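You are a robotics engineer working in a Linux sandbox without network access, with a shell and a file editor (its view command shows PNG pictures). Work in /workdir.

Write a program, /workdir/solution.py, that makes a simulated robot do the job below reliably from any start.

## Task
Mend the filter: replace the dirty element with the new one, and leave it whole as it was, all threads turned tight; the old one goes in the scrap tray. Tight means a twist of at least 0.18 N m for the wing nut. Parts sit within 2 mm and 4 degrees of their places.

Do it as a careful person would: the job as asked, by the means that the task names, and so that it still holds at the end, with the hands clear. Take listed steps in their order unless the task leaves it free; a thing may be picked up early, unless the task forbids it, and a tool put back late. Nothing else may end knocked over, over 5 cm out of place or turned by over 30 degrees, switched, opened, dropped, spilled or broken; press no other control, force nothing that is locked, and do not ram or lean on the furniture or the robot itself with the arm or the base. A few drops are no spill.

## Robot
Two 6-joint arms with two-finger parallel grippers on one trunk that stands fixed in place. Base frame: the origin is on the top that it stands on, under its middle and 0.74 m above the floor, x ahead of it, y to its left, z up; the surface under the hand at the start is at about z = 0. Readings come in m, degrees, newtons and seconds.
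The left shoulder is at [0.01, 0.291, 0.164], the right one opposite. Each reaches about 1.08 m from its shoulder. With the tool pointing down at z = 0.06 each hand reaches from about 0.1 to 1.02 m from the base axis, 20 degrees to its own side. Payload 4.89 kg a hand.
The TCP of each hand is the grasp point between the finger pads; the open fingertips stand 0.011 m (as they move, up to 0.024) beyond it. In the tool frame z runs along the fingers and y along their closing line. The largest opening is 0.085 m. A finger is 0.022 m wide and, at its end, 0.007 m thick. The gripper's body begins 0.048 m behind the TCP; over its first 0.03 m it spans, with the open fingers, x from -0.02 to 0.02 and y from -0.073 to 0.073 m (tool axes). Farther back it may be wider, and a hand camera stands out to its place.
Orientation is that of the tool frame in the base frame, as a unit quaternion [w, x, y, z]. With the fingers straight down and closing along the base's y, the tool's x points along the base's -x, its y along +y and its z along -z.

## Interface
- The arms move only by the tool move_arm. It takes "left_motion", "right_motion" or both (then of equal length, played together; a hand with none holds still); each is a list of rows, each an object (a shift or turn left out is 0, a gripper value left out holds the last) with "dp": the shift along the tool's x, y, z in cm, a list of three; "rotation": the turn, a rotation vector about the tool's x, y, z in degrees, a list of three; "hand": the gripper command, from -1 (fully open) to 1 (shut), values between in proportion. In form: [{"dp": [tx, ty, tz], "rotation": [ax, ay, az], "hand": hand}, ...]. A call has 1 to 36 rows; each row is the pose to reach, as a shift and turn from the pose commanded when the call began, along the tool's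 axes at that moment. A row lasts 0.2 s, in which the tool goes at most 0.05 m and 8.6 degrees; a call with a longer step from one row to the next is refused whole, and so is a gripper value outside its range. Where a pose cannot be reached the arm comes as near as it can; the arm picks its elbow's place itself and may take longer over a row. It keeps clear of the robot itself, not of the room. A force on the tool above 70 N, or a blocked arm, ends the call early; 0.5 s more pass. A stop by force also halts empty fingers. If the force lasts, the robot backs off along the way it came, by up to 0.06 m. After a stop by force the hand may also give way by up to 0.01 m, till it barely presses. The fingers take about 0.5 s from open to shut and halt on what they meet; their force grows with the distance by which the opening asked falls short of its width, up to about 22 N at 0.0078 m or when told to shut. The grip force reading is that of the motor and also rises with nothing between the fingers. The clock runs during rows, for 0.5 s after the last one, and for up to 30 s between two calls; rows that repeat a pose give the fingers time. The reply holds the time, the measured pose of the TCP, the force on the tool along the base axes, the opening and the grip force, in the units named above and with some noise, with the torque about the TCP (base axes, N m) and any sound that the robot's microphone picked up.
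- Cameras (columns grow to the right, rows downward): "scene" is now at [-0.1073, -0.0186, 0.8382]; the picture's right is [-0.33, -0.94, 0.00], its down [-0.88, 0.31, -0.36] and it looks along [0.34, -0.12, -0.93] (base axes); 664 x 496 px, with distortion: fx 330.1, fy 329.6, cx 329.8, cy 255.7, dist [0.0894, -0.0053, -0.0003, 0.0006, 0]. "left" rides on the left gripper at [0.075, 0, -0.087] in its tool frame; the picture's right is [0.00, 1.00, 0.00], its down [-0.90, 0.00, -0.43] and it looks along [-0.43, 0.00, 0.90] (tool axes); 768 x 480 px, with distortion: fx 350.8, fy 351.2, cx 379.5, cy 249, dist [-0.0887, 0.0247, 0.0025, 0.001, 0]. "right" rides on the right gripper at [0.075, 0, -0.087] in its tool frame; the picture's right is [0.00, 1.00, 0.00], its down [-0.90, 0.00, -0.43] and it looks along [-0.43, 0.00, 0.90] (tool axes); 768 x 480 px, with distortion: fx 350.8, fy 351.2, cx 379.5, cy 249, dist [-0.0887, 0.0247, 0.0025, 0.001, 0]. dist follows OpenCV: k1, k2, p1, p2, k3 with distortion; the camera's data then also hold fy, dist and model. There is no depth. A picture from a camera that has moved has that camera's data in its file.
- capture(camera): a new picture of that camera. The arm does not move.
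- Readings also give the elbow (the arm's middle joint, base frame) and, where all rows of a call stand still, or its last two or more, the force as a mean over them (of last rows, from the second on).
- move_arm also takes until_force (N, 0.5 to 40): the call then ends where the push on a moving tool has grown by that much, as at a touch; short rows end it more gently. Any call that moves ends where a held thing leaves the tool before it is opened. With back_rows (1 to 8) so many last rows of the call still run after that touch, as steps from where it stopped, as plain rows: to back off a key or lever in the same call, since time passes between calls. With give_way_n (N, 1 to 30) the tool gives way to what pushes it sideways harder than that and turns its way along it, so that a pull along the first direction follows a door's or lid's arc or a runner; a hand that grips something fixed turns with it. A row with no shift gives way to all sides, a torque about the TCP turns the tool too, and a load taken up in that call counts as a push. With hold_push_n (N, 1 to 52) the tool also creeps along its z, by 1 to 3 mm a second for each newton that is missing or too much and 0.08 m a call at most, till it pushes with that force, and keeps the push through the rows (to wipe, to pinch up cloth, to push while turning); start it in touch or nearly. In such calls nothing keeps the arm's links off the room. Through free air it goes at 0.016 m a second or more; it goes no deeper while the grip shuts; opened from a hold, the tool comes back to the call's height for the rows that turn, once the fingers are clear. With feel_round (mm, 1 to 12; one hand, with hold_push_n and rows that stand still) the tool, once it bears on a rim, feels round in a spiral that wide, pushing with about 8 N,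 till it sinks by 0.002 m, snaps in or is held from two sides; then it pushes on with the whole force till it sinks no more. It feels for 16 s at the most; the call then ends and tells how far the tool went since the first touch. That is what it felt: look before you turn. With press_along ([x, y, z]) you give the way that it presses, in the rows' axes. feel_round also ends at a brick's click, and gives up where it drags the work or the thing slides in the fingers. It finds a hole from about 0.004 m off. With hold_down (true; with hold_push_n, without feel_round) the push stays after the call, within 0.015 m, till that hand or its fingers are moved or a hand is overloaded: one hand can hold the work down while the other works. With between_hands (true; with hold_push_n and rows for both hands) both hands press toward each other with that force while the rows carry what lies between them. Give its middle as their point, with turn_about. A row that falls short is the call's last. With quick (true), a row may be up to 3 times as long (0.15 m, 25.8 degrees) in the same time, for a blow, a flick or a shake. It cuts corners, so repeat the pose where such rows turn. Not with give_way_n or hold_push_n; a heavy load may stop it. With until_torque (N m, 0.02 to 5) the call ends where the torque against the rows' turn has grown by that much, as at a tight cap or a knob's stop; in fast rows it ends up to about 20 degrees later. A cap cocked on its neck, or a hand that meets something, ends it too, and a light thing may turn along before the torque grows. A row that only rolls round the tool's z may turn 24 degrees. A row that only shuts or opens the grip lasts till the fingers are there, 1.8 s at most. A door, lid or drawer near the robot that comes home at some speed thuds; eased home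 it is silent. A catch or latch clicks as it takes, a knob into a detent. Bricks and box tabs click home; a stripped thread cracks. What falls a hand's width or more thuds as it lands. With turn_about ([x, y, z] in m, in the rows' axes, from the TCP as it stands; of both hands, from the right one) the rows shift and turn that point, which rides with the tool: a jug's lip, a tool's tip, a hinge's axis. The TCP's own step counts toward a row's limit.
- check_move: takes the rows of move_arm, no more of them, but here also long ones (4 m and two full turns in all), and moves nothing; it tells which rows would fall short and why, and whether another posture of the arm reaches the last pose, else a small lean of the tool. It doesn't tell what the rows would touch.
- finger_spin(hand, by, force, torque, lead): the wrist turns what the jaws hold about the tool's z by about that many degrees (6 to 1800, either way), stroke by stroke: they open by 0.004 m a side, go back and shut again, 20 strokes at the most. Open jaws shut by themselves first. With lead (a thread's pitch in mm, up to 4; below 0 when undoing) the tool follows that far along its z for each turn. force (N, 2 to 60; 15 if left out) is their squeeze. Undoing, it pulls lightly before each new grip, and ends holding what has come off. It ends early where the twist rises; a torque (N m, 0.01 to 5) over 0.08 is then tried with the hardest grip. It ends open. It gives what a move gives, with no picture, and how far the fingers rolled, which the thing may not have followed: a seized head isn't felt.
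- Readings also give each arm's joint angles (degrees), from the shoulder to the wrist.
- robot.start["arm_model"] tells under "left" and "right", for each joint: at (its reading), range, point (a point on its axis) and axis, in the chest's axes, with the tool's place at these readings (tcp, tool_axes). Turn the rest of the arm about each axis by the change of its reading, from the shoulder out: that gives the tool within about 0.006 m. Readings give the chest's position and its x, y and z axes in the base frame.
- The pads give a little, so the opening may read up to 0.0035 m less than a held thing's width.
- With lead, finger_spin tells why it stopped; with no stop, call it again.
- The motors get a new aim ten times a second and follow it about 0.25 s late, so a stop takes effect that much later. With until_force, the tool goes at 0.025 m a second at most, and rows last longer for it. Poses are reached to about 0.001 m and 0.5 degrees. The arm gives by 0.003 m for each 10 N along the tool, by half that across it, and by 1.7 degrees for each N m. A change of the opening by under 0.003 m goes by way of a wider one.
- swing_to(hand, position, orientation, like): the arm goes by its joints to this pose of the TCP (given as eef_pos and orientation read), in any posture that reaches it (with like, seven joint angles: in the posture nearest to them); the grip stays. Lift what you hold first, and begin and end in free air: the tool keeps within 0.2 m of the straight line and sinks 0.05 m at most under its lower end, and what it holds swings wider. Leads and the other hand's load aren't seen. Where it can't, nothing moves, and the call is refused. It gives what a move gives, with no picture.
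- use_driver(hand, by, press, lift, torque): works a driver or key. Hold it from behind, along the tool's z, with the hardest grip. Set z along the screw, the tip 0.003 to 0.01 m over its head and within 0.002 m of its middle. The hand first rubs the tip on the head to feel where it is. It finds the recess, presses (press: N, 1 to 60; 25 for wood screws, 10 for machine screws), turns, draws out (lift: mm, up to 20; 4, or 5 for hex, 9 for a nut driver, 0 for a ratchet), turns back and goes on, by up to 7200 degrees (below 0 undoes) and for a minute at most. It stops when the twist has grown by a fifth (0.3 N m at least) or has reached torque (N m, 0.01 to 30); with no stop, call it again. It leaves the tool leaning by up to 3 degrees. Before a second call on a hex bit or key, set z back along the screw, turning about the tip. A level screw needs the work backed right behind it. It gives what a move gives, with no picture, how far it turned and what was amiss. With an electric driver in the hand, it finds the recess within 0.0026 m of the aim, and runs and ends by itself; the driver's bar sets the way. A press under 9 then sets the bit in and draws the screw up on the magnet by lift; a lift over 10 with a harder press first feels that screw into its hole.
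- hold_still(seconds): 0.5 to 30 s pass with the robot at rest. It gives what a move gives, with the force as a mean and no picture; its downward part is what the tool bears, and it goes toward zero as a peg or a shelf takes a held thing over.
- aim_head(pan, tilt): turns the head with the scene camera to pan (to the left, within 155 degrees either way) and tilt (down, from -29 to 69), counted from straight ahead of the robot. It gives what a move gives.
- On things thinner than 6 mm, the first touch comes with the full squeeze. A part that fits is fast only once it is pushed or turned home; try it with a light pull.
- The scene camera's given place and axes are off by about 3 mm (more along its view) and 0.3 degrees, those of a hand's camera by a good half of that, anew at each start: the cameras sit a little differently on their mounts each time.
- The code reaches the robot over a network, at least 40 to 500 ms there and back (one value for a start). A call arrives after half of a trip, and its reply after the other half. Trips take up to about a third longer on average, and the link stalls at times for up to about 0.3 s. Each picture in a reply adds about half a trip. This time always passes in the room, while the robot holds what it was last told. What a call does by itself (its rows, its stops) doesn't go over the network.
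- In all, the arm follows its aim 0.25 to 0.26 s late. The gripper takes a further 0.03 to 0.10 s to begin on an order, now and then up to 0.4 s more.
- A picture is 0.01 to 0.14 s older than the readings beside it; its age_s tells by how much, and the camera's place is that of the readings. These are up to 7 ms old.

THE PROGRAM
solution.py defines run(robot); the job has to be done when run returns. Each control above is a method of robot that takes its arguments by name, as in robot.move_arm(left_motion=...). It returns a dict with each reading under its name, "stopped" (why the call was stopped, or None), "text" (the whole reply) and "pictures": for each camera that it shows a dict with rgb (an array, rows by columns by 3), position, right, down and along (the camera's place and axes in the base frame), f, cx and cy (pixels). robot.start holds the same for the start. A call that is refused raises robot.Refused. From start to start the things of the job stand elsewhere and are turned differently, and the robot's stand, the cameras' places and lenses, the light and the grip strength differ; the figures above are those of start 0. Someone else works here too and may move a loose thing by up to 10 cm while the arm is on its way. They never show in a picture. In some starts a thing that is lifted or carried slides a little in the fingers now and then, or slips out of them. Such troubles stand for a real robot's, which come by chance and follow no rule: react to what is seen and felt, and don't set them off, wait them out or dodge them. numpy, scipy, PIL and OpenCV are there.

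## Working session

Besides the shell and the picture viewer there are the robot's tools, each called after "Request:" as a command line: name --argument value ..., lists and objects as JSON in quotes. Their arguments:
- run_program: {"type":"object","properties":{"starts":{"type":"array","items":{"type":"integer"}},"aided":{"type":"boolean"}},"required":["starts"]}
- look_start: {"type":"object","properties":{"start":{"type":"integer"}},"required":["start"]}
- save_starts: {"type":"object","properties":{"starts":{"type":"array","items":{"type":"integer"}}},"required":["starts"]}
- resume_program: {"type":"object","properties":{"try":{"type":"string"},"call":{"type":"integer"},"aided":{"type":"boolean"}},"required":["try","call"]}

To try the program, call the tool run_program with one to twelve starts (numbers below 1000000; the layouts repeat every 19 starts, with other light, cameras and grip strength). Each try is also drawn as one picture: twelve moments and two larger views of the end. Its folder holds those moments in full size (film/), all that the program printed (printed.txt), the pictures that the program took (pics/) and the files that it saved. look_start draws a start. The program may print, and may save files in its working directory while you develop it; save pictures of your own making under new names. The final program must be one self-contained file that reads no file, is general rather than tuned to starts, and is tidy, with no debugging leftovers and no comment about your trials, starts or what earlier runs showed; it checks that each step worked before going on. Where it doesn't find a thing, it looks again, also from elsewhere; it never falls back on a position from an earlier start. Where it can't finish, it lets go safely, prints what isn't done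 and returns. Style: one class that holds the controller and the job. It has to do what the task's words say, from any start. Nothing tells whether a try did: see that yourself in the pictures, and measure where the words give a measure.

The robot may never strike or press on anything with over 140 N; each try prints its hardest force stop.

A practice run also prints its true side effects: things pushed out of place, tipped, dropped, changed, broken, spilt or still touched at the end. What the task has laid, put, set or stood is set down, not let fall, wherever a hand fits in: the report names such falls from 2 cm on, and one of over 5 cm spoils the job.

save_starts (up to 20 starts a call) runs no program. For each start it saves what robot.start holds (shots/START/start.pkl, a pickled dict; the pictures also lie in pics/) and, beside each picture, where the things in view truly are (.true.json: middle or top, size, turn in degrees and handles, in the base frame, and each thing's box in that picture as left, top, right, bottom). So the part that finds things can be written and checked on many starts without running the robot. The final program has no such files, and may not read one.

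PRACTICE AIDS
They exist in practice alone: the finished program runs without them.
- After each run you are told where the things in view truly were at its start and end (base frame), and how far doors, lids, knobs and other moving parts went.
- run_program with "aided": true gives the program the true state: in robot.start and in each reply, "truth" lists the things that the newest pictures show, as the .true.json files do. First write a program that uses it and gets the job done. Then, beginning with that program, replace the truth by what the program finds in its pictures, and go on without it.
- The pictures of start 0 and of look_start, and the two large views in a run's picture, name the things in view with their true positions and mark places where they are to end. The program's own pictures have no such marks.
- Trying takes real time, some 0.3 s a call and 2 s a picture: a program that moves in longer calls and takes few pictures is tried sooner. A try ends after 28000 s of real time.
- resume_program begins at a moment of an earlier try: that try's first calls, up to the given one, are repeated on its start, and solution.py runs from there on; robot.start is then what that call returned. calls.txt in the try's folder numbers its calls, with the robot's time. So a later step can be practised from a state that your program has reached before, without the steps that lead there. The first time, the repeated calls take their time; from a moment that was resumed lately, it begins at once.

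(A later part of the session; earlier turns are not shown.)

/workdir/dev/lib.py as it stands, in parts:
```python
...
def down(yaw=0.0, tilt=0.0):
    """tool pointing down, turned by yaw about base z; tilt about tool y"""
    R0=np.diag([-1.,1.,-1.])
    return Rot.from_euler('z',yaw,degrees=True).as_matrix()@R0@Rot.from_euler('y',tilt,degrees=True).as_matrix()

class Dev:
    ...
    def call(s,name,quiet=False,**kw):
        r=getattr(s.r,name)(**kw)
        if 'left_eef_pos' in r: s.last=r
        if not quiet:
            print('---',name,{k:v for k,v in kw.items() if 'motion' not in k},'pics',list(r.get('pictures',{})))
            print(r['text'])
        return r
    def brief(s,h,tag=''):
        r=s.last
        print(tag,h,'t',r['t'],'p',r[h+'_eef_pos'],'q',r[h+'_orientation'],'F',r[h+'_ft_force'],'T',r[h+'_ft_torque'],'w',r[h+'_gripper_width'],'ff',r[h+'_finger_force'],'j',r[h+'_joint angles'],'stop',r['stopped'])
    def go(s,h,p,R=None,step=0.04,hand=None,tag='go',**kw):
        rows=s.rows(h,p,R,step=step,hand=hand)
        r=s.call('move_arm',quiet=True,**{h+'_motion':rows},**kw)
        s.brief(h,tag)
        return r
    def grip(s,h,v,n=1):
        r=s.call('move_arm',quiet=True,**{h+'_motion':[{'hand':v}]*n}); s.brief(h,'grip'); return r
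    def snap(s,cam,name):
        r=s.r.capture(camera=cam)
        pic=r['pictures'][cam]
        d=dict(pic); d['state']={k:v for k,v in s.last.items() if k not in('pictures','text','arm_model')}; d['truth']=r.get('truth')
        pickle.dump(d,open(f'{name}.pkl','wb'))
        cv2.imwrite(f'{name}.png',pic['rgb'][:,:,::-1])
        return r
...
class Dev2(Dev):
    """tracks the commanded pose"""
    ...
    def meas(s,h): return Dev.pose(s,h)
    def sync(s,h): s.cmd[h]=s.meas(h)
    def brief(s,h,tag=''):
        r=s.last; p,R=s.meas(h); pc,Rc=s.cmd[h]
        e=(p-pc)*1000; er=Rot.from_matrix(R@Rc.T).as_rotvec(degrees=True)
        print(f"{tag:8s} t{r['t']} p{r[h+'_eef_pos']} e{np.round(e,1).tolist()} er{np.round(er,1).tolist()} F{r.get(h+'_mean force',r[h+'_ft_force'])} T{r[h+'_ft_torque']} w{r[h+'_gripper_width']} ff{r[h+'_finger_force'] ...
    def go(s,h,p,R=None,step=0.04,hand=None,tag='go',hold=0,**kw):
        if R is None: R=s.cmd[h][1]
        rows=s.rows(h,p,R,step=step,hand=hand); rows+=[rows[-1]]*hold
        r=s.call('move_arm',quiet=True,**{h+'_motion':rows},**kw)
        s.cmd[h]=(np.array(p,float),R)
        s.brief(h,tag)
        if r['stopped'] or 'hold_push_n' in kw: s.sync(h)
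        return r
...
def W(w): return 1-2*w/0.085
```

View /workdir/tmp/m.png

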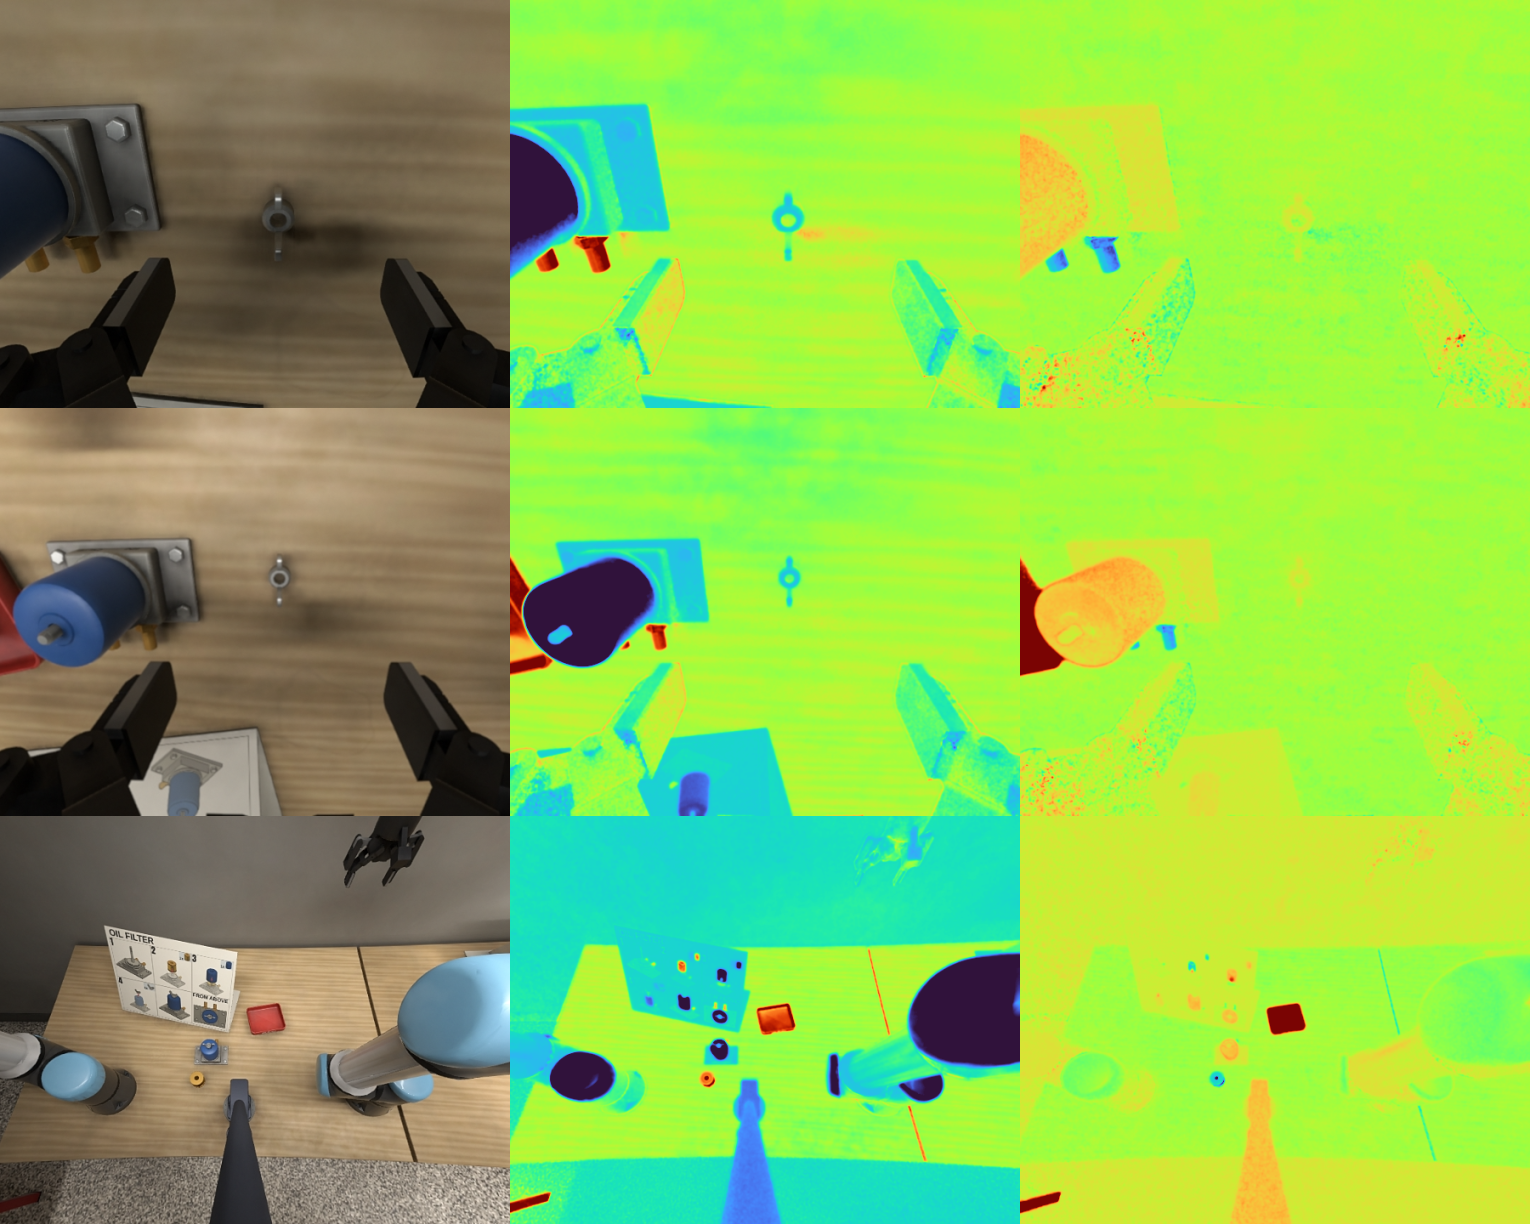

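```bash
cd /workdir; grep -n "TRUE\|^go\|^grip\|^roll\|^pull\|^touch\|^ins" runs/007_start12/printed.txt | awk -F: '{print NR+1, $2}' | cut -c1-40 | grep -E "e_up|b_up2|n_up2|n_hov2"; sed -n '136,142p' runs/007_start12/calls.txt; grep -B1 "TRUE e_up" runs/007_start12/printed.txt | cut -c1-60
cat > dev/e7.py <<'E'
import sys
def run(robot):
    sys.stdout=open('log.txt','w')
    d=Dev2(robot); h='right'; c=np.array([0.135,0.0])
    P=lambda xy,z:[xy[0],xy[1],z]
    def T(n):
        r=robot.capture(camera=h); o=[o for o in r['truth'] if o['name']==n]
        if o: print('   TRUE',o[0]['centre'],o[0]['tilt']); return np.array(o[0]['centre'])
    def trial(n,ztop,zbot,offs,rad):
        for m in ('feel','give'):
            for off in offs:
                print('==',n,m,off)
                d.go(h,P(c,ztop),down(0),hold=1); d.sync(h); q=T(n); k=d.meas(h)[0][:2]-q[:2]
                t=c+k+np.array(off)/1000
                d.go(h,P(t,ztop-0.002),down(0))
                if m=='feel':
                    d.go(h,P(t,zbot),down(0),until_force=4,tag='ins'); T(n)
                    r=d.call('move_arm',quiet=True,right_motion=[{}]*2,hold_push_n=8,feel_round=rad); d.brief(h,'feel'); d.sync(h); print(r['text'].split('\n')[-1])
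                else:
                    d.go(h,P(t,zbot),down(0),until_force=10,give_way_n=1.5,tag='give',step=0.004); d.sync(h)
                T(n)
                p=d.meas(h)[0]; d.go(h,P(p,ztop),down(0))
    trial('new element',0.13,0.070,[(1.5,0),(0,2.5),(-2,-2)],4)
    d.go(h,P(c,0.075),down(0),until_force=4); d.grip(h,-1); d.go(h,P(c,0.165),down(0))
    b=T('filter bowl'); d.go(h,P(b,0.165),down(0)); d.go(h,P(b,0.05),down(0)); d.grip(h,1); d.go(h,P(b,0.165),down(0)); d.go(h,P(c,0.165),down(0))
    trial('filter bowl',0.11,0.076,[(1.5,0),(0,2.5),(-2,-2)],4)
    d.go(h,P(c,0.075),down(0),until_force=4); d.grip(h,-1); d.go(h,P(c,0.165),down(0))
    b=T('wing nut'); d.go(h,P(b,0.165),down(0),hand=W(0.04)); d.go(h,P(b,0.0265),down(0)); d.grip(h,1); d.snap(h,'hub'); d.go(h,P(b,0.14),down(0)); d.go(h,P(c,0.14),down(0)); d.snap(h,'hub2')
    trial('wing nut',0.135,0.120,[(0,0),(1,0),(0,1.5),(-2,-1),(3,0)],4)
    sys.stdout.flush()
E
cat dev/lib.py dev/e7.py > solution.py
```

```text
138    TRUE e_up tcp [0.1353, 0.0003, 0.
152    TRUE b_up2 tcp [0.1356, 0.0007, 0
161    TRUE n_hov2 tcp [0.201, 0.1305, 0
168    TRUE n_up2 tcp [0.1339, 0.0001, 0
136 177.4 s move_arm
137 179.6 s move_arm
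138 179.6 s capture
139 183.8 s move_arm
140 183.8 s capture
141 184.9 s move_arm
142 185.8 s move_arm
go       t179.6 p[0.1353, 0.0003, 0.1547] e[0.3, 0.3, -0.3] 
   TRUE e_up tcp [0.1353, 0.0003, 0.1547] [('new element', [
```

```bash
cd /workdir && ls && ls dev runs shots && cat dev/lib.py
```

```text
dev
pics
runs
shots
solution.py
start0
tmp
dev:
chroma.py
e1.py
e2.py
e3.py
e4.py
e5.py
e6.py
e7.py
lib.py
mont.py

runs:
002_start1
003_start1
004_start1
005_start1
006_start1
007_start0
007_start10
007_start12
007_start13
007_start14
007_start15
007_start16
007_start2
007_start3
007_start4
007_start7
007_start9

shots:
0
1
10
11
12
13
14
15
16
17
18
2
3
4
5
6
7
8
9
import numpy as np, cv2, pickle, time
from scipy.spatial.transform import Rotation as Rot

def down(yaw=0.0, tilt=0.0):
    """tool pointing down, turned by yaw about base z; tilt about tool y"""
    R0=np.diag([-1.,1.,-1.])
    return Rot.from_euler('z',yaw,degrees=True).as_matrix()@R0@Rot.from_euler('y',tilt,degrees=True).as_matrix()

class Dev:
    def __init__(s,robot):
        s.r=robot; s.last=robot.start; s.n=0; s.log=[]
    def pose(s,h):
        q=s.last[h+'_orientation']
        return np.array(s.last[h+'_eef_pos']), Rot.from_quat([q[1],q[2],q[3],q[0]]).as_matrix()
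    def rows(s,h,p,R,step=0.04,astep=8.0,hand=None,n=None):
        p0,R0=s.pose(h)
        if R is None: R=R0
        d=R0.T@(np.array(p)-p0); rv=Rot.from_matrix(R0.T@R).as_rotvec(degrees=True)
        if n is None: n=int(max(1,np.ceil(np.linalg.norm(d)/step),np.ceil(np.linalg.norm(rv)/astep)))
        out=[]
        for i in range(1,n+1):
            row={'dp':(d*100*i/n).tolist(),'rotation':(rv*i/n).tolist()}
            if hand is not None: row['hand']=hand
            out.append(row)
        return out
    def call(s,name,quiet=False,**kw):
        r=getattr(s.r,name)(**kw)
        if 'left_eef_pos' in r: s.last=r
        if not quiet:
            print('---',name,{k:v for k,v in kw.items() if 'motion' not in k},'pics',list(r.get('pictures',{})))
            print(r['text'])
        return r
    def brief(s,h,tag=''):
        r=s.last
        print(tag,h,'t',r['t'],'p',r[h+'_eef_pos'],'q',r[h+'_orientation'],'F',r[h+'_ft_force'],'T',r[h+'_ft_torque'],'w',r[h+'_gripper_width'],'ff',r[h+'_finger_force'],'j',r[h+'_joint angles'],'stop',r['stopped'])
    def go(s,h,p,R=None,step=0.04,hand=None,tag='go',**kw):
        rows=s.rows(h,p,R,step=step,hand=hand)
        r=s.call('move_arm',quiet=True,**{h+'_motion':rows},**kw)
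        s.brief(h,tag)
        return r
    def grip(s,h,v,n=1):
        r=s.call('move_arm',quiet=True,**{h+'_motion':[{'hand':v}]*n}); s.brief(h,'grip'); return r
    def snap(s,cam,name):
        r=s.r.capture(camera=cam)
        pic=r['pictures'][cam]
        d=dict(pic); d['state']={k:v for k,v in s.last.items() if k not in('pictures','text','arm_model')}; d['truth']=r.get('truth')
        pickle.dump(d,open(f'{name}.pkl','wb'))
        cv2.imwrite(f'{name}.png',pic['rgb'][:,:,::-1])
        return r
    def truth(s,name,r=None):
        t=(r or s.r.start)['truth']
        if isinstance(t,dict): t=t['things']
        for o in t:
            if o['name']==name: return o

class Dev2(Dev):
    """tracks the commanded pose"""
    def __init__(s,robot):
        super().__init__(robot)
        s.cmd={h:Dev.pose(s,h) for h in('left','right')}
    def pose(s,h): return s.cmd[h]
    def meas(s,h): return Dev.pose(s,h)
    def sync(s,h): s.cmd[h]=s.meas(h)
    def brief(s,h,tag=''):
        r=s.last; p,R=s.meas(h); pc,Rc=s.cmd[h]
        e=(p-pc)*1000; er=Rot.from_matrix(R@Rc.T).as_rotvec(degrees=True)
        print(f"{tag:8s} t{r['t']} p{r[h+'_eef_pos']} e{np.round(e,1).tolist()} er{np.round(er,1).tolist()} F{r.get(h+'_mean force',r[h+'_ft_force'])} T{r[h+'_ft_torque']} w{r[h+'_gripper_width']} ff{r[h+'_finger_force']} j6 {r[h+'_joint angles'][6]}",r['stopped'] or '',[ (k,v) for k,v in r.items() if not k.startswith(('left','right','chest','head')) and k not in('text','t','stopped','pictures','truth')] or '')
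    def go(s,h,p,R=None,step=0.04,hand=None,tag='go',hold=0,**kw):
        if R is None: R=s.cmd[h][1]
        rows=s.rows(h,p,R,step=step,hand=hand); rows+=[rows[-1]]*hold
        r=s.call('move_arm',quiet=True,**{h+'_motion':rows},**kw)
        s.cmd[h]=(np.array(p,float),R)
        s.brief(h,tag)
        if r['stopped'] or 'hold_push_n' in kw: s.sync(h)
        return r
    def roll(s,h,a,dz=0,hand=None,tag='roll',astep=22.5,hold=0,**kw):
        n=int(np.ceil(abs(a)/astep))
        rows=[{'dp':[0,0,dz*100*i/n],'rotation':[0,0,a*i/n]} for i in range(1,n+1)]
        rows+=[rows[-1]]*hold
        r=s.call('move_arm',quiet=True,**{h+'_motion':rows},**kw)
        p,R=s.cmd[h]; s.cmd[h]=(p+R[:,2]*dz,R@Rot.from_euler('z',a,degrees=True).as_matrix())
        s.brief(h,tag)
        if r['stopped'] or 'hold_push_n' in kw: s.sync(h)
        return r
    def up(s,h,dz,**kw):
        p,R=s.cmd[h]; return s.go(h,p+[0,0,dz],R,**kw)
def W(w): return 1-2*w/0.085
```

```bash
cd /workdir && cat dev/e6.py && echo ------- && cat dev/e7.py && cat dev/mont.py dev/chroma.py
```

```text
def run(robot):
    d=Dev2(robot); h='right'
    know={}
    def upd(r):
        for o in r.get('truth',[]):
            if 'centre' in o or o['name'] not in know: know[o['name']]=o
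    def C(n): o=know[n]; return np.array(o.get('centre',o.get('top')))
    upd(robot.start)
    P=lambda xy,z:[xy[0],xy[1],z]
    def T(name,n=None,cam=h):
        r=d.snap(cam,name); upd(r); p,R=d.meas(h)
        print('   TRUE',name,'tcp',p.tolist(),[(o['name'],o['centre'],o['yaw'],o['tilt']) for o in r['truth'] if 'centre' in o and (n is None or o['name'] in n)])
    def go(p,yaw=0,**kw):
        r=d.go(h,p,down(yaw),**kw)
        if 'until_force' not in kw and not r['stopped']:
            pm,Rm=d.meas(h); pc,Rc=d.cmd[h]
            d.cmd[h]=(pc+0.3*(pm-pc), Rot.from_rotvec(0.3*Rot.from_matrix(Rm@Rc.T).as_rotvec()).as_matrix()@Rc)
        return r
    for hh in('left','right'):
        p,R=d.pose(hh); r=d.go(hh,[p[0],p[1],0.40])
    d.go('left',[0.40,0.80,0.40],down(40)); d.go('left',[0.0,0.98,0.40],down(95)); d.go('left',[-0.38,0.75,0.40],down(150))
    print(d.last['left_elbow'],d.last['left_joint angles'])
    go([0.52,-0.32,0.40])
    d.call('aim_head',quiet=True,pan=0,tilt=66); T('s0',cam='scene')
    c=C('filter bowl')[:2]
    go(P(c,0.40)); go(P(c+[0.03,0],0.25)); T('o0')
    for i,(y,z) in enumerate([(0,0.19),(80,0.14),(170,0.14),(90,0.19),(0,0.14),(-90,0.14)]):
        go(P(c,z),y); T('k%d'%i,['filter bowl'])
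    go(P(c,0.14),-90,hand=W(0.055))
    z=0.1275
    for k in range(16):
        rows=d.rows(h,P(c,z),down(-90)); 
        go(P(c,z),-90)
        d.grip(h,1)
        d.roll(h,-180,dz=-0.000625)
        if k>=12:
            d.up(h,0.0015,hold=3,tag='pull')
            if d.last[h+'_mean force'][2]>-1.0: break
            d.up(h,-0.0015)
        z+=0.000625
        d.grip(h,W(0.055))
        d.roll(h,180)
    # free places
    L=know['leaflet']; a=np.radians(L['yaw']); u=np.array([np.cos(a),np.sin(a)]); n=np.array([-u[1],u[0]])
    def box(q,cc,u,hx,hy):
        v=q-cc[:2]; x=abs(v@u)-hx; y=abs(v@np.array([-u[1],u[0]]))-hy
        return np.hypot(max(x,0),max(y,0))
    def free(extra):
        best=None; t=np.radians(know['scrap tray']['yaw'])
        for x in np.arange(0.15,0.36,0.01):
            for y in np.arange(-0.2,0.3,0.01):
                q=np.array([x,y])
                cl=min([box(q,C('leaflet'),u,0.21,0.097),box(q,c+[0.015,0],np.array([1,0]),0.05,0.06),box(q,C('scrap tray'),np.array([np.cos(t),np.sin(t)]),0.065,0.055),np.linalg.norm(q-C('new element')[:2])-0.035]+[np.linalg.norm(q-e)-0.035 for e in extra])
                s=min(cl,0.065)-0.05*np.linalg.norm(q-c)
                if best is None or s>best[0]: best=(s,q,cl)
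        print('free',best); return best[1]
    def near(name,tag,z=0.15,yaw=0):
        for k in range(3):
            q=C(name); go(P(q,z),yaw); T(tag+'_%d'%k)
            if np.linalg.norm(C(name)[:2]-q[:2])<0.003: break
            print('MOVED',name,q,C(name))
        return C(name)[:2]
    def ok(w):
        if abs(d.last[h+'_gripper_width']-w)>0.003: print('LOST',w); print(d.last['text']); T('lost'); T('lost_s',cam='scene'); raise StopIteration
    try:
        go(P(c,0.15),90); T('n_up',['wing nut']); ok(0.004)
        ns=free([]); go(P(ns,0.15)); go(P(ns,0.047)); T('n_low',['wing nut']); ok(0.004)
        go(P(ns,0.030),until_force=3,step=0.003,tag='touch'); d.grip(h,W(0.05)); go(P(ns,0.07),hand=-1); T('n_set')
        go(P(ns,0.15)); go(P(c,0.15)); go(P(c,0.08)); T('b_pre',['filter bowl']); d.grip(h,1); T('b_grip',['filter bowl'])
        go(P(c,0.165)); T('b_up'); ok(0.058)
        bs=free([C('wing nut')[:2]]); go(P(bs,0.165)); go(P(bs,0.06)); T('b_low',['filter bowl']); ok(0.058)
        go(P(bs,0.040),until_force=4,step=0.003,tag='touch'); d.grip(h,-1); go(P(bs,0.15)); T('b_set')
        go(P(c,0.15)); T('d_hov'); go(P(c,0.075)); d.grip(h,1); T('d_grip',['dirty element']); go(P(c,0.155)); T('d_up',['dirty element']); ok(0.045)
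        tr=near('scrap tray','d_tray',0.155); ok(0.045); go(P(tr,0.055)); T('d_low'); go(P(tr,0.03),until_force=4,step=0.003,tag='touch')
        d.grip(h,W(0.06)); go(P(tr,0.15)); T('d_set')
        go(P(c,0.15),hand=-1); T('bare')
        ye=60 if C('new element')[0]<0.15 else 0
        e=near('new element','e_hov',yaw=ye); go(P(e,0.04),ye); T('e_pre',['new element']); d.grip(h,1); T('e_grip',['new element'])
        go(P(e,0.155),ye); go(P(c,0.155)); T('e_up',['new element']); ok(0.045)
        go(P(c,0.066),until_force=5,tag='ins'); T('e_in',['new element']); d.grip(h,-1); go(P(c,0.15)); T('e_set',['new element'])
        bs=near('filter bowl','b_hov'); go(P(bs,0.05)); T('b_pre2',['filter bowl']); d.grip(h,1); T('b_grip2',['filter bowl'])
        go(P(bs,0.165)); go(P(c,0.165)); T('b_up2',['filter bowl']); ok(0.058)
        go(P(c,0.072),until_force=5,tag='ins'); T('b_in',['filter bowl']); d.grip(h,-1); go(P(c,0.15)); T('b_set2',['filter bowl'])
        ns=near('wing nut','n_hov'); y=(know['wing nut']['yaw']+90)%180-90
        go(P(ns,0.07),y); T('n_hov2',['wing nut']); go(P(ns,0.0375),y,hand=W(0.05)); T('n_pre',['wing nut']); d.grip(h,1); T('n_grip',['wing nut'])
        go(P(ns,0.15),y); go(P(c,0.15),90); T('n_up2',['wing nut']); ok(0.004)
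        go(P(c,0.143),90); go(P(c,0.128),90,until_force=3,step=0.002,tag='touch'); T('n_in',['wing nut'])
        d.roll(h,180,dz=0.0015,hold=2); d.up(h,0.002,hold=3,tag='pull'); T('n_t',['wing nut'])
        d.grip(h,W(0.055)); go(P(c,0.2),-90)
    except StopIteration: pass
-------
import sys
def run(robot):
    sys.stdout=open('log.txt','w')
    d=Dev2(robot); h='right'; c=np.array([0.135,0.0])
    P=lambda xy,z:[xy[0],xy[1],z]
    def T(n):
        r=robot.capture(camera=h); o=[o for o in r['truth'] if o['name']==n]
        if o: print('   TRUE',o[0]['centre'],o[0]['tilt']); return np.array(o[0]['centre'])
    def trial(n,ztop,zbot,offs,rad):
        for m in ('feel','give'):
            for off in offs:
                print('==',n,m,off)
                d.go(h,P(c,ztop),down(0),hold=1); d.sync(h); q=T(n); k=d.meas(h)[0][:2]-q[:2]
                t=c+k+np.array(off)/1000
                d.go(h,P(t,ztop-0.002),down(0))
                if m=='feel':
                    d.go(h,P(t,zbot),down(0),until_force=4,tag='ins'); T(n)
                    r=d.call('move_arm',quiet=True,right_motion=[{}]*2,hold_push_n=8,feel_round=rad); d.brief(h,'feel'); d.sync(h); print(r['text'].split('\n')[-1])
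                else:
                    d.go(h,P(t,zbot),down(0),until_force=10,give_way_n=1.5,tag='give',step=0.004); d.sync(h)
                T(n)
                p=d.meas(h)[0]; d.go(h,P(p,ztop),down(0))
    trial('new element',0.13,0.070,[(1.5,0),(0,2.5),(-2,-2)],4)
    d.go(h,P(c,0.075),down(0),until_force=4); d.grip(h,-1); d.go(h,P(c,0.165),down(0))
    b=T('filter bowl'); d.go(h,P(b,0.165),down(0)); d.go(h,P(b,0.05),down(0)); d.grip(h,1); d.go(h,P(b,0.165),down(0)); d.go(h,P(c,0.165),down(0))
    trial('filter bowl',0.11,0.076,[(1.5,0),(0,2.5),(-2,-2)],4)
    d.go(h,P(c,0.075),down(0),until_force=4); d.grip(h,-1); d.go(h,P(c,0.165),down(0))
    b=T('wing nut'); d.go(h,P(b,0.165),down(0),hand=W(0.04)); d.go(h,P(b,0.0265),down(0)); d.grip(h,1); d.snap(h,'hub'); d.go(h,P(b,0.14),down(0)); d.go(h,P(c,0.14),down(0)); d.snap(h,'hub2')
    trial('wing nut',0.135,0.120,[(0,0),(1,0),(0,1.5),(-2,-1),(3,0)],4)
    sys.stdout.flush()
import sys, cv2, numpy as np
out=sys.argv[1]; cols=int(sys.argv[2]); fs=sys.argv[3:]
ims=[cv2.imread(f) for f in fs]
H=max(i.shape[0] for i in ims); W=max(i.shape[1] for i in ims)
t=[]
for f,i in zip(fs,ims):
    c=np.zeros((H,W,3),np.uint8); c[:i.shape[0],:i.shape[1]]=i
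    cv2.putText(c,'/'.join(f.split('/')[-2:]),(5,15),0,0.5,(0,255,0),1); t.append(c)
while len(t)%cols: t.append(np.zeros((H,W,3),np.uint8))
cv2.imwrite(out,np.vstack([np.hstack(t[k:k+cols]) for k in range(0,len(t),cols)]))
import cv2,glob,numpy as np,pickle,sys
def feat(rgb):
    L=np.log(cv2.GaussianBlur(rgb.astype(np.float32),(0,0),0.8)+4)
    u=L[...,0]-L[...,2]; v=L[...,0]+L[...,2]-2*L[...,1]
    m=(u>0.25)&(u<0.85)&(abs(v+0.1)<0.25)&(L[...,1]>np.log(50))
    return u,v,L[...,1],np.median(u[m]),np.median(v[m]),np.exp(np.median(L[...,1][m]))
if __name__=='__main__':
  for d in sorted(glob.glob('runs/007*')):
    print(d,[np.round(feat(pickle.load(open(f'{d}/{n}.pkl','rb'))['rgb'])[3:],2).tolist() for n in('s0','o0','n_set')])
  t=[]
  for f in ['runs/007_start2/n_hov2','runs/007_start14/n_hov_0','runs/007_start4/s0']:
    p=pickle.load(open(f+'.pkl','rb')); u,v,L,u0,v0,_=feat(p['rgb'])
    a=cv2.applyColorMap(np.clip((u-u0)*160+128,0,255).astype(np.uint8),cv2.COLORMAP_TURBO)
    b=cv2.applyColorMap(np.clip((v-v0)*200+128,0,255).astype(np.uint8),cv2.COLORMAP_TURBO)
    t.append(np.hstack([x[:480,50:650] for x in (p['rgb'][...,::-1],a,b)]))
  cv2.imwrite('tmp/m.png',cv2.resize(np.vstack(t),None,fx=0.85,fy=0.85,interpolation=cv2.INTER_AREA))
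```

Request:
resume_program --try "runs/007_start12" --call 137 --aided true

```text
start 12: the program ran to its end; ended at 360 s after 174 calls; force stops 0; side effects: of nut is still touched; picture: runs/008_start12/film.png
truly, at the start (base frame, m): new element middle [0.098, 0.125, 0.023], turned 69.0 degrees; filter bowl middle [0.135, 0.0, 0.06], turned -90.0 degrees; wing nut middle [0.135, 0.0, 0.101], turned -90.0 degrees; scrap tray top [0.099, -0.152, 0.004], turned -113.0 degrees; leaflet middle [0.423, -0.112, 0.133], turned -75.0 degrees
truly, at the end (base frame, m): filter bowl middle [0.134, 0.0, 0.06], turned -90.0 degrees; wing nut middle [0.135, 0.0, 0.118], turned 12.0 degrees; dirty element middle [0.099, -0.151, 0.027], turned -90.0 degrees; scrap tray top [0.099, -0.152, 0.004], turned -113.0 degrees; scrap tray middle [0.099, -0.152, 0.013], turned -113.0 degrees; leaflet middle [0.423, -0.112, 0.133], turned -75.0 degrees
```

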